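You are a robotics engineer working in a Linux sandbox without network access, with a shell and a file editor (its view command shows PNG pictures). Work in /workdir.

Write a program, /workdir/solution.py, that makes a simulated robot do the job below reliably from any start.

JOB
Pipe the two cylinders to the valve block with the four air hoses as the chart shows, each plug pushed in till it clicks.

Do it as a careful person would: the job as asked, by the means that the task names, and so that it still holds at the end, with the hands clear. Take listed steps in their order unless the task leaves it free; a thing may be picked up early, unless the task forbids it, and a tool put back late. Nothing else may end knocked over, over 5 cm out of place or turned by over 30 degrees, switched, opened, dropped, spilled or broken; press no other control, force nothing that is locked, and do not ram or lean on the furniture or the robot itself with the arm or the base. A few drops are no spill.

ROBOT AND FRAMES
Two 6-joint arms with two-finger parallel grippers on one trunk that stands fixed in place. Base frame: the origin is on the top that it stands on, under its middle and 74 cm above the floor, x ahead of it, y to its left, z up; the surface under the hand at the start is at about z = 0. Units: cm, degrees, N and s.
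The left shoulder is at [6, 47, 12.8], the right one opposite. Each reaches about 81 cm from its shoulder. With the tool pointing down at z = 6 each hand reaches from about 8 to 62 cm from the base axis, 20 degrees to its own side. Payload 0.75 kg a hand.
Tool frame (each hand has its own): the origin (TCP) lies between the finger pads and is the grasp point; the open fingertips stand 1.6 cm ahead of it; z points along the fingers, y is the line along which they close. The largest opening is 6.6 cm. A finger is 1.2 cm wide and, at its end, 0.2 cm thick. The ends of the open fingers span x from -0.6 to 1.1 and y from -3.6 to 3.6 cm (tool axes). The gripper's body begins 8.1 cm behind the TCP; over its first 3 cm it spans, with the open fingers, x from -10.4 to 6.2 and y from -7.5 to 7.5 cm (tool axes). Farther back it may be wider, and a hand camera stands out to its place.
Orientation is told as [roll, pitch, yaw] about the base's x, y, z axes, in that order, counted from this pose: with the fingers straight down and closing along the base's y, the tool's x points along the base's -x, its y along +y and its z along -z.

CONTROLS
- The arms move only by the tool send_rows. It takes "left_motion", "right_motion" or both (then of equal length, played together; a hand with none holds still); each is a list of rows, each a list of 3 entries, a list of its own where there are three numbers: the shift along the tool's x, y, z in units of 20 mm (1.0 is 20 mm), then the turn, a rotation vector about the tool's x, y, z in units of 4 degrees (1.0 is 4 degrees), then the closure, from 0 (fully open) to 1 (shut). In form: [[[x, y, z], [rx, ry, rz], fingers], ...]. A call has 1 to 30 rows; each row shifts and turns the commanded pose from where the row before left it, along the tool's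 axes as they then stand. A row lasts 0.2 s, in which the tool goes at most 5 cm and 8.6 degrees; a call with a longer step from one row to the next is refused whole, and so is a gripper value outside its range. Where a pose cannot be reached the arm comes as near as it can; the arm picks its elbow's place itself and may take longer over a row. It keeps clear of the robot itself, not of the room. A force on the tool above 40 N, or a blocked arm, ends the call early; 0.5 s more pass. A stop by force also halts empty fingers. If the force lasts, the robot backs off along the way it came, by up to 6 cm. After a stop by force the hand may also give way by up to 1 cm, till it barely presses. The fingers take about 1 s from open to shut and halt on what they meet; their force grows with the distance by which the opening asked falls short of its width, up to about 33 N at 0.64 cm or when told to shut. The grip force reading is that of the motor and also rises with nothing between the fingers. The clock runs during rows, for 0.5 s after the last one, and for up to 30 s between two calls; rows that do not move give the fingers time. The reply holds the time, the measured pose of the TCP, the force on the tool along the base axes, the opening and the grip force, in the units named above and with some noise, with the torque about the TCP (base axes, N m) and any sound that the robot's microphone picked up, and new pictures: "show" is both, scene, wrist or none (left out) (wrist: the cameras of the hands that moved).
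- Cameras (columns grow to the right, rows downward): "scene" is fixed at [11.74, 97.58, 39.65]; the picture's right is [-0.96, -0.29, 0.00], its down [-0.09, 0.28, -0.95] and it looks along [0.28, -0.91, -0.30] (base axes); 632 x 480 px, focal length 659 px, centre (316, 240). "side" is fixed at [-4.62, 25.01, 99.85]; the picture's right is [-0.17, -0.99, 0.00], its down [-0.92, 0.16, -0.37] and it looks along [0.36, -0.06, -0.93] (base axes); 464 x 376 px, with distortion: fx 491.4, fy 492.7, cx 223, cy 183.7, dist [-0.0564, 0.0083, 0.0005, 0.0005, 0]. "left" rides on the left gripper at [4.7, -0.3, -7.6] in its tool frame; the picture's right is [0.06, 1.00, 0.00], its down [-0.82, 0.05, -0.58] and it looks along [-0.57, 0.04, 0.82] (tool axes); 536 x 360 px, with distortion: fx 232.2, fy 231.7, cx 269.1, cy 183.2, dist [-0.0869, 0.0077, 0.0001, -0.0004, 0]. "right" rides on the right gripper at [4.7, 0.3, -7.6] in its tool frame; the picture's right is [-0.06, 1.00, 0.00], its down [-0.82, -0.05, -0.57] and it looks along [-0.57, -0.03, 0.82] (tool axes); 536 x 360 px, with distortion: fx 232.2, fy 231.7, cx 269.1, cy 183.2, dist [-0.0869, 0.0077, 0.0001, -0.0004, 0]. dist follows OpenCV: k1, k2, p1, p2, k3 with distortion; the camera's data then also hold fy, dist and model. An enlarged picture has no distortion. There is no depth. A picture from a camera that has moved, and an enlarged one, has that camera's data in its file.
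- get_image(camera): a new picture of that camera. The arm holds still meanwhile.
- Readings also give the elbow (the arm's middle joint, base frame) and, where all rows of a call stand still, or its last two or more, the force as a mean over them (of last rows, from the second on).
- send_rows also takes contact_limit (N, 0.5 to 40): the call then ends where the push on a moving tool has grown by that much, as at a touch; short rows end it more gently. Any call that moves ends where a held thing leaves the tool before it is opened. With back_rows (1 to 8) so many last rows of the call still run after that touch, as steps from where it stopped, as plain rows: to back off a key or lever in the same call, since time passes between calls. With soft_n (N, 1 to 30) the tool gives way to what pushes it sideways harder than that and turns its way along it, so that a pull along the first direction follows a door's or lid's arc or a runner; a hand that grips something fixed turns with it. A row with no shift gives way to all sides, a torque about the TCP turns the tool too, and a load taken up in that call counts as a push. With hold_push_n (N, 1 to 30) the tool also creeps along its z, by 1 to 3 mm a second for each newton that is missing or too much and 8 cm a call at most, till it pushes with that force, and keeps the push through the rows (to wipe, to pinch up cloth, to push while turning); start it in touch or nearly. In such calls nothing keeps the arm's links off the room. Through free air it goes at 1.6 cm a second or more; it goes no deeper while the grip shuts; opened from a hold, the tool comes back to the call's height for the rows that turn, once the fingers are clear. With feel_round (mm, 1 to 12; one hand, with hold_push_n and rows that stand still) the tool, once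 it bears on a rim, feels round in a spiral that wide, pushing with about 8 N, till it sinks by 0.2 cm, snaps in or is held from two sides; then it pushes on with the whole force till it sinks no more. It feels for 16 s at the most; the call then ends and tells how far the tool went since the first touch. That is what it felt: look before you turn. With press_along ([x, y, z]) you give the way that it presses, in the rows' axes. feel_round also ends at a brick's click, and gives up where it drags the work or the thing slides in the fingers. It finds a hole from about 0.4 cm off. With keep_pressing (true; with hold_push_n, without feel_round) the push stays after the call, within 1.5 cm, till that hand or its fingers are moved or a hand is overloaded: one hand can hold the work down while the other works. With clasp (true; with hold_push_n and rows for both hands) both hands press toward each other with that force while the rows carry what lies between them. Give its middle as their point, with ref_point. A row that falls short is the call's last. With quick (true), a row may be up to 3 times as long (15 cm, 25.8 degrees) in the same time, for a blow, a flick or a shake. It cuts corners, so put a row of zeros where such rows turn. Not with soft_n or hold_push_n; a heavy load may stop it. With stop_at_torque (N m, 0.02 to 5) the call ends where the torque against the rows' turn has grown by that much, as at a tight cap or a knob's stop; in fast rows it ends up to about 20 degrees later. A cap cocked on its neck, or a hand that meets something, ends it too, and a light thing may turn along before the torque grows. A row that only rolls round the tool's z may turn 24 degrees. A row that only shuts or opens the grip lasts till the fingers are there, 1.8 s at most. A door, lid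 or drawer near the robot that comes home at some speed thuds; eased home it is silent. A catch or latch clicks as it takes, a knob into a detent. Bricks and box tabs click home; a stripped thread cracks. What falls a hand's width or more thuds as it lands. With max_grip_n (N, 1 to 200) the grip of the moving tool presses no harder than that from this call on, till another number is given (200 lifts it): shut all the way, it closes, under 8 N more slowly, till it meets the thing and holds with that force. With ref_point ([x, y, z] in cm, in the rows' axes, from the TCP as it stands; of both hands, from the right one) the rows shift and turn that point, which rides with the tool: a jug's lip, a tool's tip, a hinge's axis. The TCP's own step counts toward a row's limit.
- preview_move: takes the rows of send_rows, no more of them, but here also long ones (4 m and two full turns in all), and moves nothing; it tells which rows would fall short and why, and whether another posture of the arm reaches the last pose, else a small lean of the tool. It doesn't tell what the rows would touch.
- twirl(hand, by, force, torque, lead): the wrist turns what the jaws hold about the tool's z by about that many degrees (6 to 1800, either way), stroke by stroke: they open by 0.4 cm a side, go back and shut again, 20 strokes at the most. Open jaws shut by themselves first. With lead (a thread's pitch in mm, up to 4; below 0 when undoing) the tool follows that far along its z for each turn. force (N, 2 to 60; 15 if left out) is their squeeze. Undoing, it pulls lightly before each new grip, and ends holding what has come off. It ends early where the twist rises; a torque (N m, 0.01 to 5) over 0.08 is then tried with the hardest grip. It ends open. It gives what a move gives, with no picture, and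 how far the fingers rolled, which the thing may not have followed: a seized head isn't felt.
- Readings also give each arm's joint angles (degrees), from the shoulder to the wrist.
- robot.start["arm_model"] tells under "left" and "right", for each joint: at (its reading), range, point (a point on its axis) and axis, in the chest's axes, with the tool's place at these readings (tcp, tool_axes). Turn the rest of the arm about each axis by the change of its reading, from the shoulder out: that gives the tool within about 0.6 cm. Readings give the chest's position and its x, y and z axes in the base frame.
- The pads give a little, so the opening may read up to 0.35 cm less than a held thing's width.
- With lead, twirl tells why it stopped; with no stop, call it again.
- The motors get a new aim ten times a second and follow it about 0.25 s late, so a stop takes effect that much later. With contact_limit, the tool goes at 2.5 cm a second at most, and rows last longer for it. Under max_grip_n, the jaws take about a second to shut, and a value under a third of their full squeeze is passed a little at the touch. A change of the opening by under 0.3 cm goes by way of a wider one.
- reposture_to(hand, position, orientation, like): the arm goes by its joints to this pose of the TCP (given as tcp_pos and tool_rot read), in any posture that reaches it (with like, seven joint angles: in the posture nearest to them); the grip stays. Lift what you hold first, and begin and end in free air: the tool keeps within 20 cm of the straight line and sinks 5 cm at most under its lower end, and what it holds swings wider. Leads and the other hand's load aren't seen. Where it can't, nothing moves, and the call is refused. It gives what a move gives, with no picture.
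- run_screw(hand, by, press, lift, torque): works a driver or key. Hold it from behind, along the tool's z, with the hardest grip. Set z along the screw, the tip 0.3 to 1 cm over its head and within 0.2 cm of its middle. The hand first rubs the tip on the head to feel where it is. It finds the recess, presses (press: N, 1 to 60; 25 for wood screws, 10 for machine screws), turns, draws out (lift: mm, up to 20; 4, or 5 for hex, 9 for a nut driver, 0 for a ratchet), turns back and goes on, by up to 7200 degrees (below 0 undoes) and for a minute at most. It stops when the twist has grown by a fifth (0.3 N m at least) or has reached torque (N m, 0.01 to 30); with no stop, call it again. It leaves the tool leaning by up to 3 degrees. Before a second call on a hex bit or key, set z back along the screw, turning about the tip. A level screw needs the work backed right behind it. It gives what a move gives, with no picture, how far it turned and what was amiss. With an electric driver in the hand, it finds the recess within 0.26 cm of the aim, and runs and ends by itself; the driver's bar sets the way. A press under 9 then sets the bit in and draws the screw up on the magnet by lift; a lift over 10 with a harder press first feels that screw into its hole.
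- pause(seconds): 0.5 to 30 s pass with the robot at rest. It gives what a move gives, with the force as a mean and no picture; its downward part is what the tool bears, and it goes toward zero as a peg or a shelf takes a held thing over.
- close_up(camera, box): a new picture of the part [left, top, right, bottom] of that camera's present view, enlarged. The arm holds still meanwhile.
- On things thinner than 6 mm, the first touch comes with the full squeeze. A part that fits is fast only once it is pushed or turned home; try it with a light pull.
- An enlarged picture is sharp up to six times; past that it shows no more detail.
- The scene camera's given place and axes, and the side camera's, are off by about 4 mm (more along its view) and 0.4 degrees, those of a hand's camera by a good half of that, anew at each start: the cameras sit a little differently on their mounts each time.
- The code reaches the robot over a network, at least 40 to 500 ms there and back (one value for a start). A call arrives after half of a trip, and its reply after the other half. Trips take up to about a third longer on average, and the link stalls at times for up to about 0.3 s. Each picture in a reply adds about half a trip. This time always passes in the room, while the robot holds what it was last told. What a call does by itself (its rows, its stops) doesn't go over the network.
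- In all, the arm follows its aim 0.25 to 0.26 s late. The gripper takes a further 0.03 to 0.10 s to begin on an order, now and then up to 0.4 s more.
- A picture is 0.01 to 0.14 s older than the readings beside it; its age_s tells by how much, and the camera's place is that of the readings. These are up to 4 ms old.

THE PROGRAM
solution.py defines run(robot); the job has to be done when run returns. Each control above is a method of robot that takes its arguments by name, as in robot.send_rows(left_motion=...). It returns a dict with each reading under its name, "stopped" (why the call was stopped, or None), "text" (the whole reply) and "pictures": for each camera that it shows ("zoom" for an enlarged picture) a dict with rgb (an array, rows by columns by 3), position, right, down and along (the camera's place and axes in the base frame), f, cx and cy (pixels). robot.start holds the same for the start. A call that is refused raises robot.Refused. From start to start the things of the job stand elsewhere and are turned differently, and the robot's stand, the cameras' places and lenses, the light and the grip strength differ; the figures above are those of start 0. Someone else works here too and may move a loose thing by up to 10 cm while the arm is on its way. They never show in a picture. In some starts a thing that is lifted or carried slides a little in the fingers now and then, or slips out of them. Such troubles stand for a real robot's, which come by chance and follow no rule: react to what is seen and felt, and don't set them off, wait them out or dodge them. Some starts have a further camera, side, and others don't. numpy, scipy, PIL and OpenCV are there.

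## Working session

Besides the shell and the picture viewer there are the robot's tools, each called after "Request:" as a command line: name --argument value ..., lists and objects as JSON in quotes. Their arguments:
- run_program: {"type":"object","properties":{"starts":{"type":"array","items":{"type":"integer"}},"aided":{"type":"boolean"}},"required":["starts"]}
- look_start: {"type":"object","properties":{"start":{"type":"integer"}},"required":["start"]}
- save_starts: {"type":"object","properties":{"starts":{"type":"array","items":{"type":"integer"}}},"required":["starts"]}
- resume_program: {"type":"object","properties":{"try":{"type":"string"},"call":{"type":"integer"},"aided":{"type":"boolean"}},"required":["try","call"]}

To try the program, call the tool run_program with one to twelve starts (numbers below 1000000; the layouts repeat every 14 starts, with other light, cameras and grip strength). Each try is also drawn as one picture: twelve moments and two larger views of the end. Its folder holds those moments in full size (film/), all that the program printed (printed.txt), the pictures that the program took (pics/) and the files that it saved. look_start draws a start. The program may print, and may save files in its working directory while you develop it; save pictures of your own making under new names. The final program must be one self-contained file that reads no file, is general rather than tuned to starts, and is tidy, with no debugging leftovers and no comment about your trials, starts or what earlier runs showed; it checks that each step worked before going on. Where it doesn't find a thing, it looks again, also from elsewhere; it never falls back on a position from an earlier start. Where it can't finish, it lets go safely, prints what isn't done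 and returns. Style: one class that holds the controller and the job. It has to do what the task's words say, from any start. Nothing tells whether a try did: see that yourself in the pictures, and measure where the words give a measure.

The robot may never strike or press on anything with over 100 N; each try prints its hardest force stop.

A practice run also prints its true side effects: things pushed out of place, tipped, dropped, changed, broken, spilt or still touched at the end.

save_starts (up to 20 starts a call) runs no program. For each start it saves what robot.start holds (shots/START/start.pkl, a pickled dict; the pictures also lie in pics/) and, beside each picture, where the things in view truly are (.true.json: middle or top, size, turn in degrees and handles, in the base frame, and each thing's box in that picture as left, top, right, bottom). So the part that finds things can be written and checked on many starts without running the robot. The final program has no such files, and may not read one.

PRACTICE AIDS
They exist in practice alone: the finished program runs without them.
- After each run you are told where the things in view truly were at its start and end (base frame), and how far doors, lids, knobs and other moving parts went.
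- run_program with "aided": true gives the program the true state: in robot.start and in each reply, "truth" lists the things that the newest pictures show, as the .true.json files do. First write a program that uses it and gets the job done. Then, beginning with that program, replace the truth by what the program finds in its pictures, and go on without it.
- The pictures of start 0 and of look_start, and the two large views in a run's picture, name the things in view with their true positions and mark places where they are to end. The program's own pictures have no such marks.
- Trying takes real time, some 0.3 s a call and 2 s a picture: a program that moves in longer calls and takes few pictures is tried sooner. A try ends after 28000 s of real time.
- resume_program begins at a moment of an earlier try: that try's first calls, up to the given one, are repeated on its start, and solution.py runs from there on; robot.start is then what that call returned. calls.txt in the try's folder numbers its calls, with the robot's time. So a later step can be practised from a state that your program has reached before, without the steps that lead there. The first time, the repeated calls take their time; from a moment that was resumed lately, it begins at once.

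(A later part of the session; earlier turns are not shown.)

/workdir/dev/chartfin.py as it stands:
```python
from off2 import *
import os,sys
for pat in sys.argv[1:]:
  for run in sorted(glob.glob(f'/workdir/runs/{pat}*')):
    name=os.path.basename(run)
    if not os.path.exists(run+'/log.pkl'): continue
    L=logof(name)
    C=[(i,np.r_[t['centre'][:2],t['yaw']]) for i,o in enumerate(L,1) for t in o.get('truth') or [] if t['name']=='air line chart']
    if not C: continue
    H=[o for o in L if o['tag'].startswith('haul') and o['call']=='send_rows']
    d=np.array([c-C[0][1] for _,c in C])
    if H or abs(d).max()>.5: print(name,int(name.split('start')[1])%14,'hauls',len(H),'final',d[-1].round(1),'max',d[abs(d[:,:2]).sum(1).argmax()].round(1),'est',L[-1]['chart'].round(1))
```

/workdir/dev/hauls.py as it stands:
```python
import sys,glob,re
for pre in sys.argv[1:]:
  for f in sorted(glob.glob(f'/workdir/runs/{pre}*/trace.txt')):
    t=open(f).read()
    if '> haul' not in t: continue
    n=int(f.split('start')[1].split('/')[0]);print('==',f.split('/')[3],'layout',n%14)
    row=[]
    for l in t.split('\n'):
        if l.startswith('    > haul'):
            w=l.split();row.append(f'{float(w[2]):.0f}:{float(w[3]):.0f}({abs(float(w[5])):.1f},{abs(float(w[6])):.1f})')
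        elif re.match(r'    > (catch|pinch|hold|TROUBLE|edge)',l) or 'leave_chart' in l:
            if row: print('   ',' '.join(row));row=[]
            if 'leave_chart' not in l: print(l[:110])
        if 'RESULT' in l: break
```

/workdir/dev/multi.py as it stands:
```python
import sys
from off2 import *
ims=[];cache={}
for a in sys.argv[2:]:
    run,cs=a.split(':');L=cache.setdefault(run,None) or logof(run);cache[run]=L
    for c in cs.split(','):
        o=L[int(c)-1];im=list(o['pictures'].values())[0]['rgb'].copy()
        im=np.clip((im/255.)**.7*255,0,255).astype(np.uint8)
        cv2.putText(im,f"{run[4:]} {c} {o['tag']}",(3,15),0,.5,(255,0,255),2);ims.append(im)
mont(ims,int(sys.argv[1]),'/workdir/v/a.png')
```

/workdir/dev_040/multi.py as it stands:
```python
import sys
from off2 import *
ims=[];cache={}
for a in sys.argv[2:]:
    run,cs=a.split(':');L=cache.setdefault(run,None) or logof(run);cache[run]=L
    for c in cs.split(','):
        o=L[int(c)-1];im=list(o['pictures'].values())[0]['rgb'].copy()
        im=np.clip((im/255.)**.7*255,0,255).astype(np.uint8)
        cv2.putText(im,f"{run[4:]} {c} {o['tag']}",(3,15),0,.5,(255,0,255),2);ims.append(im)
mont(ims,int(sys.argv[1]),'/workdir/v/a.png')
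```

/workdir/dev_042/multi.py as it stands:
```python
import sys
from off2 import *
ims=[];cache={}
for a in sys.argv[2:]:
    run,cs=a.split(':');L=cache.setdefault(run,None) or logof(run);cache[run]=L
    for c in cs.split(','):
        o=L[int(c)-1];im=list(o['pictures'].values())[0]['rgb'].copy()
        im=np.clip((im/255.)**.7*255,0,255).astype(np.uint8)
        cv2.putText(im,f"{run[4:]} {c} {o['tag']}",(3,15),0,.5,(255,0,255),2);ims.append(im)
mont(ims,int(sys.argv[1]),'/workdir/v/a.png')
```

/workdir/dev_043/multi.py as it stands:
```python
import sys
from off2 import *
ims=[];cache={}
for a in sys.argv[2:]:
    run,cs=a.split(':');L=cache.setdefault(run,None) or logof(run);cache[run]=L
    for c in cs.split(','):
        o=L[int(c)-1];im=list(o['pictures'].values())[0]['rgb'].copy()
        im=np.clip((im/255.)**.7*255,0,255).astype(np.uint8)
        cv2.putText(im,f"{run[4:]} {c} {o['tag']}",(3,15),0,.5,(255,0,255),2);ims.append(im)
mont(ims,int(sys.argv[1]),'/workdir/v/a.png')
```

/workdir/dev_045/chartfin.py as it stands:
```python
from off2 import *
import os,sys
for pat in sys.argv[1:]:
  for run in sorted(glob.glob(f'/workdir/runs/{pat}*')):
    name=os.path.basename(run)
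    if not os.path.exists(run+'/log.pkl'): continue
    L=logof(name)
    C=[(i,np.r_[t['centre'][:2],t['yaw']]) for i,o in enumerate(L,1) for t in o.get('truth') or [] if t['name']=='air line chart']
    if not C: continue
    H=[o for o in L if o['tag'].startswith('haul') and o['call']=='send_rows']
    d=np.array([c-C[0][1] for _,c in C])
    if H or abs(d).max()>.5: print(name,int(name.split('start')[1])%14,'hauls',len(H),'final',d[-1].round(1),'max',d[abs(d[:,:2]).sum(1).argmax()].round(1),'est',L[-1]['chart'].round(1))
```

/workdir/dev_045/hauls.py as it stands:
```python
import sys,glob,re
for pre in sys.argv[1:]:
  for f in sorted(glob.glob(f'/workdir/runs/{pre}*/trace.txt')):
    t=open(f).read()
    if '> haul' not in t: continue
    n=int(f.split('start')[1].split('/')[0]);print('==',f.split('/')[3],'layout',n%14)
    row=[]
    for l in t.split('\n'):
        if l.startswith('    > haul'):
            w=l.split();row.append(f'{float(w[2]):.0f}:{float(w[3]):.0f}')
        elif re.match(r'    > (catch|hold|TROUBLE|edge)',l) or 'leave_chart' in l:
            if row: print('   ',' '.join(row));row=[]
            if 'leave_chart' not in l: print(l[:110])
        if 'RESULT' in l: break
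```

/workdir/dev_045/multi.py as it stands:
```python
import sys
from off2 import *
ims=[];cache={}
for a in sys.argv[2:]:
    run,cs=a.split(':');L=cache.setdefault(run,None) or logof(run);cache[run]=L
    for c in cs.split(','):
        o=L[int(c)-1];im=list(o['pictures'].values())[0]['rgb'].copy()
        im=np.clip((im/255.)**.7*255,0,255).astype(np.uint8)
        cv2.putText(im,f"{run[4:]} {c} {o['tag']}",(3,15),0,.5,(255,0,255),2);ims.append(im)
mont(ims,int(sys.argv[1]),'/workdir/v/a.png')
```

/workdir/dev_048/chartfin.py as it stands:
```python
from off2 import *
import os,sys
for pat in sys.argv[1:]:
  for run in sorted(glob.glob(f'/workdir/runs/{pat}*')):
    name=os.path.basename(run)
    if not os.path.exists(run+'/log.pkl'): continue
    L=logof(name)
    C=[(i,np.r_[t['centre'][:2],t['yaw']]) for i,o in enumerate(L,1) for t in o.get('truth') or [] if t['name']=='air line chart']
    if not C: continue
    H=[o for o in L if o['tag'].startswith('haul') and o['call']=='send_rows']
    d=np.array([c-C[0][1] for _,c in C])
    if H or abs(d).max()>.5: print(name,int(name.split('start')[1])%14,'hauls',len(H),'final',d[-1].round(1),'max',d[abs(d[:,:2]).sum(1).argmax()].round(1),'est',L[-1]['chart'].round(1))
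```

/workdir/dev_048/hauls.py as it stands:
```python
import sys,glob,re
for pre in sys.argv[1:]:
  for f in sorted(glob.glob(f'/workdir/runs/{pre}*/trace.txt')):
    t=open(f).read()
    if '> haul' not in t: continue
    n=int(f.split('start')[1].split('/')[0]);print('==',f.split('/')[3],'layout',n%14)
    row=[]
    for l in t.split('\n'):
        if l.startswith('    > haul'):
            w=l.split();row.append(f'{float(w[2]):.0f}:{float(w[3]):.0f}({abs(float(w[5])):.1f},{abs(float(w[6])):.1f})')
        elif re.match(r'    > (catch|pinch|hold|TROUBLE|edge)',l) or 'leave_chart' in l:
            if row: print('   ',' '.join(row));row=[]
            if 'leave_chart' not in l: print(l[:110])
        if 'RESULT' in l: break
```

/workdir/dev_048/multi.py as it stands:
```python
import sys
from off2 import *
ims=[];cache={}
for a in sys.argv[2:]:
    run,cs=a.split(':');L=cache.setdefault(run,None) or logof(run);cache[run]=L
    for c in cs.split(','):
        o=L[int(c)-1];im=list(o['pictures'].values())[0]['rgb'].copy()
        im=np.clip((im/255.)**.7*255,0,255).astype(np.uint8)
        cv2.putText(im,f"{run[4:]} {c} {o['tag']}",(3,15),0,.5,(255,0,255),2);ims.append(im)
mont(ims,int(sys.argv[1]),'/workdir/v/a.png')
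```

```bash
cd /workdir/dev; python chartfin.py 051; for n in 66 5 0 67; do echo "=== $n"; grep -E "> (catch|hold|TROUBLE|INJECT|chart|pinch|down)|take_hose<draw_out|hold_chart|brace" ../runs/051_start$n/trace.txt | cut -c1-150 | head -34; python hauls.py 051_start$n | grep -v '>' | cut -c1-400; done
```

```text
051_start0 0 hauls 10 final [ 0.1 -0.1  0. ] max [-1.9  9.4 -4. ] est [25.3  0.1 -0.9]
051_start10 10 hauls 10 final [ -3.6   8.6 -17. ] max [-3.3 10.  -6. ] est [25.  -0.3  0.2]
051_start19 5 hauls 12 final [-0.1  0.1  6. ] max [0.8 0.8 1. ] est [25.  -0.7  5.7]
051_start28 0 hauls 20 final [-16.5 -11.7 -14. ] max [-15.8 -14.2 -15. ] est [25.6 -0.2  1. ]
051_start33 5 hauls 4 final [0.3 0.1 0. ] max [-0.6 -7.6  2. ] est [25.3  0.1  0.6]
051_start38 10 hauls 43 final [ 1.7  1.3 -1. ] max [-2.5  8.3 10. ] est [26.2  1.4 -0.7]
051_start5 5 hauls 4 final [ 0.   0.1 -1. ] max [-1.4 -8.6  2. ] est [25.   0.2  0.1]
051_start52 10 hauls 53 final [ 1.4  0.6 -2. ] max [-1.7  3.5  4. ] est [26.   0.7 -1.6]
051_start60 4 hauls 26 final [ 0.9 -0.3  0. ] max [-0.1  6.6  6. ] est [25.8 -0.3  0.4]
051_start66 10 hauls 15 final [0.5 0.1 0. ] max [-0.2  9.6  3. ] est [25.2  0.1  0.1]
051_start67 11 hauls 15 final [ 0.6 -0.4 -1. ] max [-0.2  7.1  6. ] est [25.8 -0.2 -2.3]
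051_start94 10 hauls 10 final [ -5.9   9.6 -24. ] max [ -5.9   9.6 -24. ] est [25.  -0.2  0.3]
=== 66
    > chart [24.65  0.    0.  ] 0.88
    > catch 1.07 [-0.16  7.36  0.3 ]
    > pinch 2 10 [ -24.48   64.51   47.68 -103.96   59.41   85.03]
    > hold [22.8  -8.29  0.3 ] [ 0.04 -1.    0.  ] 1.6546941083957465 2.6
25 take_hose<draw_out 40.3 [22.84 -7.57  8.47] F [0.1, 0.2, 2.0] w 2.9   
26 take_hose<draw_out 42.0 [22.71 -7.67  3.95] F [0.6, -1.5, 1.7] w 2.9   
    > down [-0.12 -0.07  0.07]
31 take_hose<draw_out 47.1 [22.54 -7.9   1.48] F [-4.7, 3.1, 1.3] w 0.25   
33 take_hose<draw_out 48.9 [22.37 -7.83  2.01] F [1.8, -1.3, -3.3] w 0.25   
35 hold_chart<draw_out 60.1 [ 25.17 -27.11  17.31] F [-5.4, -2.4, 0.2] w 6.59 R  
36 hold_chart<draw_out 62.2 [ 29.32 -27.05   9.03] F [-6.5, -1.6, 1.9] w 6.59 R  
37 hold_chart<draw_out 64.1 [ 30.44 -19.22   9.12] F [-8.8, -3.9, 2.5] w 6.59 R  
38 hold_chart<draw_out 65.8 [ 29.95 -18.43   9.48] F [3.9, 1.4, 3.1] w 0.36 R  
39 lead<brace_chart 67.0 [ 29.96 -18.42   9.44] F [-10.9, 1.6, 23.1] w 0.32 R  
    > INJECT right
    > TROUBLE the chart has slipped in the fingers
    > chart [24.6   8.95  3.4 ] 0.86
    > pinch 3.5 0 [-16.61  55.34  65.99  86.1  104.96 -93.49]
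76 hold_chart<restore_chart 122.0 [23.98 35.31 17.34] F [-5.6, -3.6, 0.4] w 6.62   
77 hold_chart<restore_chart 123.1 [24.69 36.26 17.03] F [-5.3, -2.5, 0.1] w 6.62   
78 hold_chart<restore_chart 125.0 [28.46 36.18  9.22] F [-6.2, -3.3, 1.6] w 6.62   
79 hold_chart<restore_chart 127.1 [28.94 26.81  8.15] F [7.4, 2.3, -3.1] w 6.62   
80 hold_chart<restore_chart 128.8 [29.   26.82  8.26] F [4.5, 1.6, 0.8] w 0.28   
    > pinch 3.5 0 [ -6.52  56.78  62.98  89.89  99.17 -91.43]
    > chart [24.95 -0.05  1.4 ] 0.86
    > catch 1.17 [-0.16 20.72  0.3 ]
    > pinch 2 10 [ -24.34   65.99   44.63 -102.84   59.45   83.14]
    > hold [18.97 24.86  0.3 ] [-0.98  0.2  -0.  ] 1.2000000000000002 2.2170223880652946
97 take_hose<draw_out 157.9 [19.81 24.62  8.5 ] F [-5.6, 0.2, -0.2] w 2.54   
98 take_hose<draw_out 159.6 [19.77 24.65  3.89] F [-0.3, -0.6, 1.7] w 2.54   
    > down [ 0.11 -0.04 -0.18]
103 take_hose<draw_out 164.5 [19.78 24.78  1.23] F [1.6, 0.0, 1.2] w 0.0   
105 take_hose<draw_out 166.3 [19.66 24.82  2.18] F [1.0, -0.8, -2.7] w 0.0   
    > TROUBLE the hose could not be taken
== 051_start66 layout 10
    0:-1(0.1,3.4) 2:5(0.4,3.4) 4:5(0.8,3.4) 4:11(2.5,3.4) 5:14(3.7,3.5) 7:17(4.0,3.7) 8:16(4.3,3.9) 9:14(4.7,4.3) 11:21(5.5,4.9) 11:18(5.9,4.9) 12:20(6.1,5.3) 13:20(6.1,5.4) 14:21(4.7,6.1) 14:18(4.8,6.1) 15:15(5.3,6.1)
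=== 5
    > chart [25.   0.   0.8] 0.83
    > catch 1.12 [ -0.16 -19.04   0.3 ]
    > pinch 3.5 7 [  -4.75   43.07   93.18   85.52   89.25 -104.26]
    > hold [23.86 -3.5   0.3 ] [ 0.08  1.   -0.  ] 3.822 1.0
37 take_hose<draw_out 61.1 [23.81 -4.39  8.37] F [-3.2, -4.2, 1.2] w 1.29 R  
38 take_hose<draw_out 62.9 [23.68 -4.45  3.82] F [1.1, 1.4, 2.1] w 1.29 R  
    > down [0.04 0.21 0.24]
44 take_hose<draw_out 69.3 [23.33 -3.9   1.52] F [-5.9, -6.7, 7.8] w 0.21 R  
46 take_hose<draw_out 71.5 [23.27 -3.78  2.44] F [-3.2, -3.3, -1.9] w 0.21 R  
48 hold_chart<draw_out 83.1 [25.4  26.79 17.71] F [-3.4, -1.0, 0.5] w 6.61   
49 hold_chart<draw_out 85.3 [29.49 26.99  9.13] F [-3.9, -1.3, 2.3] w 6.61   
50 hold_chart<draw_out 87.6 [30.46 17.49  8.47] F [5.2, 1.2, -3.5] w 6.61   
51 hold_chart<draw_out 89.4 [30.44 17.44  8.6 ] F [0.4, 0.3, -0.4] w 0.39   
52 lead<brace_chart 90.4 [30.57 18.36  8.56] F [1.1, -6.8, 18.7] w 0.3   
    > INJECT left
    > TROUBLE the chart has slipped in the fingers
    > chart [23.95 -8.7   0.6 ] 0.83
    > pinch 3.5 0 [   5.98   44.05   91.04   88.43   86.3  -103.2 ]
76 hold_chart<restore_chart 136.5 [25.19 17.87 18.09] F [-0.1, -0.4, 1.8] w 6.61   
77 hold_chart<restore_chart 137.5 [25.35 17.9  18.05] F [0.5, -0.8, 1.4] w 6.61   
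78 hold_chart<restore_chart 139.7 [29.16 18.46  8.97] F [-4.6, 0.1, 1.6] w 6.61   
79 hold_chart<restore_chart 141.9 [28.91  8.59  8.73] F [-2.5, 0.5, 0.6] w 6.61   
80 hold_chart<restore_chart 143.8 [29.09  8.57  8.81] F [-1.6, 0.9, -0.6] w 0.27   
    > pinch 3.5 0 [  -4.54   46.33   86.08   80.71   94.44 -100.58]
    > chart [25.   0.2  0.3] 0.81
    > catch 0.96 [ -0.16 -18.64   0.3 ]
    > pinch 3.5 7 [  -4.94   43.39   92.48   85.03   89.72 -103.87]
    > TROUBLE the hose could not be taken
    > chart [24.95  0.3  -0.3 ] 0.84
    > catch 0.95 [ -0.16 -18.64   0.3 ]
    > pinch 3.5 7 [  -4.95   43.65   91.9    84.8    89.94 -103.56]
    > TROUBLE the hose could not be taken
    > chart [25.15  0.35 -0.6 ] 0.8
    > catch 0.94 [ -0.16 -18.56   0.3 ]
== 051_start5 layout 5
    0:5(0.1,2.4) 2:9(0.1,2.3) 3:15(1.2,2.3) 4:20(2.6,2.5)
== 051_start52 layout 10
    0:-1(0.0,3.4) 2:5(0.2,3.4) 4:7(0.6,3.4) 4:12(2.4,3.4) 5:15(3.5,3.4) 6:16(4.1,3.7) 8:17(4.2,4.0) 8:19(5.3,4.2) 10:18(5.1,4.7) 10:20(5.7,4.8) 11:21(6.0,4.9) 12:18(4.5,5.6) 13:15(5.4,5.6) 13:22(6.7,5.6) 13:18(6.6,5.7) 14:24(5.8,6.3) 15:19(4.5,6.3) 16:12(4.6,6.3) 16:20(6.2,6.3) 17:17(5.9,6.4) 23:-0(6.2,3.6)
    0:0(0.1,3.4) 2:3(0.1,3.4) 3:7(1.0,3.4) 3:10(3.1,3.4) 4:16(4.9,3.4) 6:10(4.8,4.0) 6:19(5.9,4.4) 7:19(6.2,4.4) 8:20(6.8,4.4) 8:19(6.7,4.7) 10:18(5.1,4.9) 11:15(6.0,4.9) 11:18(7.0,4.9) 11:17(7.1,4.9) 12:19(6.2,5.3) 12:21(6.9,5.4) 13:16(6.3,5.5) 13:18(7.0,5.5) 14:17(7.2,5.5) 14:21(6.4,5.7) 14:20(6.7,5.7) 15:16(6.4,5.7) 15:17(6.8,5.7) 16:18(6.9,5.8) 16:20(6.9,5.8) 17:20(6.9,5.8) 18:15(6.3,5.9) 18:1
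=== 0
    > chart [25.2  0.   0. ] 0.78
    > catch 1.15 [-0.16  5.2   0.3 ]
    > pinch 3.5 7 [ -28.87   54.63   68.29 -110.82   61.24   97.32]
    > hold [ 23.47 -10.21   0.3 ] [-0.04 -1.   -0.  ] 2.6090988161457753 3.08
25 take_hose<draw_out 45.0 [23.56 -9.35  8.58] F [-2.2, 2.4, 0.0] w 3.42   
26 take_hose<draw_out 46.9 [23.41 -9.64  4.05] F [1.7, -0.8, 2.2] w 3.42   
    > down [ 0.03 -0.03  0.22]
31 take_hose<draw_out 52.8 [ 22.88 -10.03   1.52] F [-8.0, 6.4, 6.3] w 0.3   
33 take_hose<draw_out 55.0 [22.72 -9.78  2.03] F [-0.1, -1.1, -3.2] w 0.3   
35 hold_chart<draw_out 66.9 [ 24.95 -26.82  17.46] F [-4.8, -2.7, 0.0] w 6.6 R  
36 hold_chart<draw_out 69.1 [ 29.69 -26.87   8.97] F [-5.3, -1.6, 1.8] w 6.6 R  
37 hold_chart<draw_out 71.4 [ 30.2  -17.36   9.08] F [-7.1, -3.8, 1.8] w 6.6 R  
38 hold_chart<draw_out 73.2 [ 30.32 -17.35   9.06] F [-2.8, -2.3, 1.9] w 0.33 R  
39 lead<brace_chart 74.5 [ 30.31 -17.36   9.03] F [-3.4, 6.6, 21.9] w 0.32 R  
    > INJECT right
    > TROUBLE the chart has slipped in the fingers
    > chart [23.3 10.2 -3.6] 0.78
    > pinch 3.5 0 [-18.56  50.76  76.17  79.59 107.85 -97.71]
70 hold_chart<restore_chart 127.2 [24.08 32.95 18.61] F [-4.9, -3.1, 0.0] w 6.55   
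71 hold_chart<restore_chart 129.1 [26.8  36.56 17.84] F [-5.3, -2.6, 1.6] w 6.55   
72 hold_chart<restore_chart 131.3 [30.35 36.76  9.16] F [-6.8, -3.5, 1.7] w 6.55   
73 hold_chart<restore_chart 133.6 [29.77 27.33  8.5 ] F [5.7, 2.5, -3.0] w 6.55   
74 hold_chart<restore_chart 135.4 [29.79 27.31  8.6 ] F [4.4, 1.5, 0.6] w 0.28   
    > pinch 3.5 0 [  -7.62   46.4    85.53   88.44   95.89 -100.93]
    > chart [25.2  -0.05 -0.6 ] 0.78
    > catch 1.13 [-0.16 15.84  0.3 ]
    > pinch 3.5 7 [ -28.71   54.11   69.39 -111.15   61.41   97.95]
    > hold [24.45 10.33  0.3 ] [ 0.29 -0.96  0.  ] 1.1774194129145268 1.0
91 take_hose<draw_out 176.6 [23.99 10.76  8.65] F [0.2, 0.0, 2.2] w 1.32   
92 take_hose<draw_out 178.4 [24.13 11.01  3.93] F [1.8, -0.7, 1.6] w 1.32   
    > down [ 0.02 -0.09  0.05]
97 take_hose<draw_out 184.0 [24.24 10.86  1.5 ] F [-5.9, 1.2, 3.4] w 0.2   
99 take_hose<draw_out 186.1 [24.04 10.89  2.37] F [-0.9, -0.3, -4.3] w 0.17   
102 hold_chart<draw_out 199.6 [ 24.74 -26.98  17.32] F [-4.1, -2.0, 0.4] w 6.56 R  
== 051_start0 layout 0
    0:0(0.1,3.5) 2:4(0.1,3.4) 4:4(0.3,3.4) 5:8(1.5,3.4) 5:16(3.3,3.4) 6:17(4.1,3.5) 8:19(3.5,3.9) 9:19(4.4,3.9) 10:19(4.8,4.1) 10:22(5.1,4.4)
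=== 67
    > chart [24.8  0.2 -0.8] 0.85
    > catch 1.14 [-0.16  9.6   0.3 ]
    > pinch 3.5 7 [ -28.93   52.61   72.57 -111.95   62.06   99.71]
    > hold [22.67 -5.97  0.3 ] [-0.01 -1.   -0.  ] 1.9680000000000002 2.576635704344553
25 take_hose<draw_out 37.5 [22.69 -5.35  8.87] F [0.8, 0.0, 2.2] w 2.9   
26 take_hose<draw_out 39.4 [22.32 -5.26  3.87] F [0.2, -0.8, 2.6] w 2.9   
    > down [ 0.18 -0.11  0.16]
31 take_hose<draw_out 44.2 [22.18 -5.75  1.48] F [-1.7, -0.5, 6.7] w 0.23   
33 take_hose<draw_out 45.9 [22.13 -5.64  2.15] F [0.1, -0.5, -2.9] w 0.23   
35 hold_chart<draw_out 57.5 [ 25.28 -27.13  17.44] F [-5.1, -2.4, 1.2] w 6.59 R  
36 hold_chart<draw_out 59.5 [ 29.55 -27.29   9.01] F [-4.1, -1.6, 1.2] w 6.59 R  
37 hold_chart<draw_out 61.6 [ 30.26 -17.7    8.91] F [-6.0, -4.3, 2.3] w 6.59 R  
38 hold_chart<draw_out 63.3 [ 30.36 -17.62   8.87] F [-4.2, -3.3, 2.4] w 0.34 R  
39 lead<brace_chart 64.4 [ 30.35 -17.62   8.86] F [-0.3, 8.4, 21.0] w 0.33 R  
    > INJECT right
    > TROUBLE the chart has slipped in the fingers
    > chart [24.8  6.1  5.7] 0.83
    > pinch 3.5 0 [ -16.44   41.47   96.18   84.68   94.47 -109.94]
76 hold_chart<restore_chart 118.7 [21.97 30.89 18.45] F [0.8, -0.2, 2.1] w 6.59   
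77 hold_chart<restore_chart 120.1 [23.73 33.2  17.75] F [0.3, -1.5, 1.0] w 6.59   
78 hold_chart<restore_chart 122.2 [27.41 33.49  9.13] F [-4.9, -2.7, 2.0] w 6.59   
79 hold_chart<restore_chart 124.3 [28.5  24.02  8.58] F [5.6, 2.3, -3.5] w 6.59   
80 hold_chart<restore_chart 125.9 [28.53 24.01  8.7 ] F [1.6, 0.7, -0.3] w 0.24   
    > pinch 3.5 0 [  -7.52   44.85   88.76   87.49   92.59 -105.66]
    > chart [25.2   0.15 -0.7 ] 0.81
    > catch 1.02 [-0.24 14.4   0.3 ]
    > pinch 3.5 7 [ -28.71   53.35   71.01 -111.1    62.23   98.63]
    > hold [22.74 28.44  0.3 ] [-0.88  0.47 -0.  ] 1.9680000000000002 3.08
96 take_hose<draw_out 154.3 [23.54 28.19  8.56] F [-6.8, 0.6, -0.4] w 3.4   
97 take_hose<draw_out 156.0 [23.56 28.28  4.  ] F [1.4, -0.6, 2.3] w 3.4   
    > down [0.07 0.09 0.15]
102 take_hose<draw_out 161.0 [23.64 29.16  1.34] F [-6.5, 3.7, 5.3] w 0.02   
104 take_hose<draw_out 162.7 [23.58 29.21  2.17] F [1.9, 0.3, -3.1] w 0.02   
    > TROUBLE the hose could not be taken
== 051_start67 layout 11
    0:-0(0.1,3.5) 2:4(0.1,3.5) 4:4(0.2,3.5) 5:7(0.9,3.4) 6:14(3.0,3.4) 7:18(4.3,3.6) 8:18(4.2,3.7) 9:18(4.6,4.1) 10:21(5.3,4.2) 10:19(5.4,4.4) 11:20(5.4,4.9) 12:22(5.7,4.9) 12:20(4.0,5.3) 13:22(4.5,5.4) 13:14(4.5,5.4)
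```

```bash
cd /workdir/dev; for n in 66 67 0 5; do grep -n "PIC look_for_catch" ../runs/051_start$n/trace.txt | awk -F'[: ]' '{printf "%s ",$2}'; echo; done; for n in 28 94; do echo == $n;  awk '/INJECT/{f=1} f' ../runs/051_start$n/trace.txt | cut -c1-150 | grep -v "leg \|take_hose\|set_down\|relax" | head -64; done
```

```text
24 96 114 132 150 168 
24 95 113 131 149 167 
24 90 137 146 155 164 
36 96 105 114 123 132 
== 28
    > INJECT right
63 shot<haul 84.8 [ 30.8  -18.53   5.77] F [-0.3, 6.0, 9.7] w 1.17 R  
64 shot<haul 86.1 [ 30.8  -18.54   5.77] F [0.4, 6.1, 12.8] w 0.02 R  
65 PIC shot<haul ('red', array([15.7, 41.3,  3. ]), 86) [([58.1, 23.8, 13.3], -84.0)] 
    > TROUBLE the chart has slipped in the fingers
At 86 s: the chart has slipped in the fingers
67 work_loose<draw_out 88.9 [18.92 27.44  4.17] F [-4.5, 1.6, 1.1] w 0.28   
72 leave_chart<draw_out 94.5 [17.92 -6.66  9.55] F [0.6, 0.3, -2.1] w 6.6 R  
73 leave_chart<draw_out 98.4 [ 29.56 -26.77  10.31] F [5.4, 2.0, -4.1] w 6.6 R  
74 leave_chart<draw_out 99.8 [ 25.14 -26.64  18.19] F [5.7, 2.0, -1.7] w 6.6 R  
75 rest<leave_chart 104.5 [ -0.14 -55.54  25.51] F [2.9, 1.5, 2.2] w 6.6 R  
76 tow<draw_out 105.7 [17.1  24.46  2.3 ] F [6.3, -2.2, -1.6] w 0.28   
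77 try_freeing<free_hose 106.7 [17.08 24.45  2.3 ] F [2.0, -0.8, -1.3] w 1.97   
78 try_freeing<free_hose 108.0 [17.07 24.41 10.  ] F [0.8, 0.2, -2.4] w 1.97   
79 rest<free_hose 108.9 [  0.03 -55.5   24.85] F [0.6, 0.4, 2.4] w 6.6 R  
80 read_chart<restore_chart 114.9 [ 1.74  3.16 25.33] F [-0.3, -2.3, 1.6] w 6.61   
81 PIC read_chart<restore_chart ('blue', array([19.9, 12.4,  0.6]), 90)  
    > chart [25.05  7.95  5.  ] 0.78
    > pinch 3.5 0 [ -18.29   44.66   89.37   84.21   99.9  -103.3 ]
82 hold_chart<restore_chart 122.2 [22.88 32.98 17.85] F [0.4, -0.8, 1.8] w 6.61   
83 hold_chart<restore_chart 123.7 [24.52 35.4  17.26] F [-1.0, -0.5, 1.9] w 6.61   
84 hold_chart<restore_chart 125.5 [28.01 35.14  9.19] F [-3.9, -2.6, 1.5] w 6.61   
85 hold_chart<restore_chart 127.6 [28.76 25.81  8.56] F [5.4, 1.3, -3.1] w 6.61   
86 hold_chart<restore_chart 129.3 [28.7  25.81  8.63] F [1.2, 0.7, -0.3] w 0.28   
    > pinch 3.5 0 [  -7.65   46.66   85.02   88.48   96.01 -100.48]
88 slide_chart<leave_chart 131.0 [28.98 24.27  8.68] F [-3.2, -1.0, -0.3] w 0.28   
89 slide_chart<leave_chart 131.9 [29.34 22.51  8.76] F [-5.1, -1.9, -0.2] w 0.28   
90 slide_chart<leave_chart 132.8 [29.78 20.79  8.63] F [-5.0, 0.8, 1.0] w 0.28   
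91 slide_chart<leave_chart 133.6 [30.2  19.17  8.73] F [-5.1, -0.5, 0.7] w 0.28   
92 slide_chart<leave_chart 134.5 [30.41 17.54  8.63] F [-6.1, 0.1, 3.4] w 0.28   
94 leave_chart<restore_chart 137.1 [30.55 17.53  8.56] F [2.4, -0.8, -0.8] w 6.59   
95 leave_chart<restore_chart 139.1 [30.68 27.24  9.22] F [-4.8, -2.0, 2.5] w 6.59   
96 leave_chart<restore_chart 140.7 [26.44 26.93 17.77] F [6.4, 2.0, -2.1] w 6.59   
97 rest<leave_chart 145.6 [ 0.95 24.42 25.36] F [2.8, -1.3, 1.7] w 6.59   
98 read_chart<restore_chart 148.9 [ 1.96  3.08 24.41] F [-0.3, -0.4, 2.2] w 6.59   
99 PIC read_chart<restore_chart ('blue', array([19.9, 12.4,  0.6]), 90)  
    > chart [25.6  -0.05  0.9 ] 0.81
100 rest<try_freeing 150.3 [ -0.04 -55.49  24.84] F [-0.3, 0.1, -2.6] w 6.6 R  
101 look_for_catch<try_freeing 153.8 [19.59  5.93 20.76] F [-5.1, 3.1, -2.9] w 6.59   
102 PIC look_for_catch<try_freeing ('blue', array([19.9, 12.4,  0.6]), 90) [([58.7, 15.1, 13.3], -89.0)] 
    > traced [25.6  -0.25  1.  ] 12.1
    > traced [25.6  -0.25  1.  ] 12.1
    > catch 1.09 [-0.16 13.28  0.3 ]
    > pinch 3.5 7 [ -28.02   56.81   63.72 -108.3    61.97   94.13]
    > hold [19.24 26.58  0.3 ] [-0.93  0.36  0.  ] 1.9680000000000002 3.08
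    > down [-0.13  0.09  0.19]
114 hold_chart<draw_out 174.6 [ 26.19 -27.17  17.27] F [-4.9, -1.5, 1.8] w 6.6 R  
115 hold_chart<draw_out 176.7 [ 30.73 -27.05   9.05] F [-4.1, -1.6, 1.8] w 6.6 R  
116 hold_chart<draw_out 178.8 [ 32.91 -19.57   9.31] F [-4.5, -5.3, 1.8] w 6.56 R  
117 hold_chart<draw_out 180.4 [ 31.36 -17.64   9.07] F [-3.8, -2.2, 1.7] w 0.0 R  
120 leave_chart<draw_out 183.8 [ 32.04 -18.03   9.28] F [6.2, -2.7, 1.6] w 6.36 R  
121 leave_chart<draw_out 185.9 [ 29.19 -24.13  10.86] F [19.2, 16.3, 8.5] w 6.44 R  
122 leave_chart<draw_out 187.2 [ 25.35 -27.49  15.5 ] F [6.4, 1.0, -2.6] w 6.56 R  
123 rest<leave_chart 192.0 [ -0.22 -55.43  25.68] F [2.0, 0.4, 1.9] w 6.57 R  
    > TROUBLE the chart could not be held
At 192 s: the chart could not be held
125 try_freeing<free_hose 193.9 [20.73 23.3   4.33] F [1.2, -0.9, 0.5] w 2.03   
126 try_freeing<free_hose 195.2 [20.69 23.44 11.72] F [0.7, 0.3, -2.7] w 2.03   
127 rest<free_hose 196.1 [  0.03 -55.56  24.94] F [0.4, 0.1, 2.2] w 6.57 R  
128 read_chart<restore_chart 202.3 [ 1.43  3.16 25.35] F [-0.6, -4.0, 0.6] w 6.6   
129 PIC read_chart<restore_chart ('blue', array([13.2, 11.1,  0.9]), 101)  
    > chart [ 16.95 -15.25  13.  ] -0.02
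130 read_chart<restore_chart 204.1 [ 6.15  0.18 26.89] F [-1.3, 3.1, -0.9] w 6.6   
131 PIC read_chart<restore_chart ('blue', array([13.2, 11.1,  0.9]), 101)  
== 94
    > INJECT right
51 shot<haul 79.0 [ 31.29 -20.84   5.09] F [-2.1, 1.1, 7.9] w 4.45 R  
52 shot<haul 80.7 [ 31.35 -20.86   5.11] F [-2.5, -0.3, 8.2] w 0.01 R  
53 PIC shot<haul ('black', array([15.1, 29.8,  0.6]), 90) [([63.2, 21.1, 13.3], -85.0)] 
    > TROUBLE the chart has slipped in the fingers
At 81 s: the chart has slipped in the fingers
55 work_loose<draw_out 83.5 [19.93 23.95  4.39] F [-4.9, 1.7, -0.1] w 0.16   
60 leave_chart<draw_out 89.9 [22.76 -9.63 12.28] F [9.9, 2.0, -11.4] w 6.41 R  
61 leave_chart<draw_out 91.5 [ 21.54 -11.61   7.38] F [-3.7, -2.8, 0.6] w 6.58 R stopped in row 5 (right hand): the force on the tool passed its limit
    > TROUBLE stopped in row 5 (right hand): the force on the tool passed its limit at 40 N (the readings are from after the stop); the commanded pose
At 92 s: stopped in row 5 (right hand): the force on the tool passed its limit at 40 N (the readings are from after the stop); the commanded pose is n
63 try_freeing<free_hose 93.8 [19.79 23.17  4.55] F [-1.2, 1.2, 0.4] w 2.04   
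64 try_freeing<free_hose 95.3 [19.86 23.03 12.08] F [1.2, -1.1, -2.0] w 2.04   
65 rest<free_hose 102.0 [ -6.65 -55.33  25.05] F [3.4, 0.2, 2.4] w 6.58 R  
66 read_chart<restore_chart 108.1 [ 1.73  3.26 25.21] F [0.5, -3.3, -0.6] w 6.56   
67 PIC read_chart<restore_chart ('blue', array([18.2, 12.5,  0.7]), 93)  
    > chart [ 20.2   13.65 -23.3 ] 0.79
```

```bash
cd /workdir/dev; sed -n '/^102 /,/^117 /p' ../runs/051_start28/trace.txt | cut -c1-150; python multi.py 3 051_start66:96 051_start67:95 051_start0:90,137 051_start5:96 051_start28:102
```

```text
102 PIC look_for_catch<try_freeing ('blue', array([19.9, 12.4,  0.6]), 90) [([58.7, 15.1, 13.3], -89.0)] 
    > traced [25.6  -0.25  1.  ] 12.1
    > traced [25.6  -0.25  1.  ] 12.1
    > catch 1.09 [-0.16 13.28  0.3 ]
    > pinch 3.5 7 [ -28.02   56.81   63.72 -108.3    61.97   94.13]
    > hold [19.24 26.58  0.3 ] [-0.93  0.36  0.  ] 1.9680000000000002 3.08
103 take_hose<draw_out 157.6 [20.16 26.35  8.7 ] F [-4.3, 0.9, -0.2] w 3.39   
104 take_hose<draw_out 159.3 [19.95 26.38  3.98] F [1.3, -0.3, 1.0] w 3.39   
105 creep<set_down 160.2 [19.82 26.59  2.77] F [-4.9, 1.4, 1.5] w 3.39   
106 creep<set_down 161.0 [20.13 26.55  2.77] F [-6.1, -0.2, -0.8] w 3.39   
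107 set_down<take_hose 162.0 [19.93 26.73  2.19] F [1.6, 0.2, 1.8] w 3.39   
108 set_down<take_hose 162.9 [19.76 26.72  1.65] F [-7.9, 0.2, 6.8] w 3.36   
109 set_down<take_hose 163.8 [19.78 26.72  1.63] F [-7.7, 1.3, 13.1] w 3.37   
    > down [-0.13  0.09  0.19]
110 take_hose<draw_out 165.2 [20.05 27.84  1.41] F [-7.0, 4.6, 8.7] w 0.25   
111 lead<relax 166.1 [20.05 27.84  1.4 ] F [5.3, 0.1, 4.3] w 0.25   
112 take_hose<draw_out 167.0 [19.9  27.87  2.42] F [-0.7, 0.0, -3.8] w 0.25   
    > leg -2.4 [ 23.  26.  96. -25.  77. -45.]
113 tow<take_hose 170.1 [20.74 23.88  3.85] F [7.2, -1.4, 2.8] w 0.28   
114 hold_chart<draw_out 174.6 [ 26.19 -27.17  17.27] F [-4.9, -1.5, 1.8] w 6.6 R  
115 hold_chart<draw_out 176.7 [ 30.73 -27.05   9.05] F [-4.1, -1.6, 1.8] w 6.6 R  
116 hold_chart<draw_out 178.8 [ 32.91 -19.57   9.31] F [-4.5, -5.3, 1.8] w 6.56 R  
117 hold_chart<draw_out 180.4 [ 31.36 -17.64   9.07] F [-3.8, -2.2, 1.7] w 0.0 R  
```

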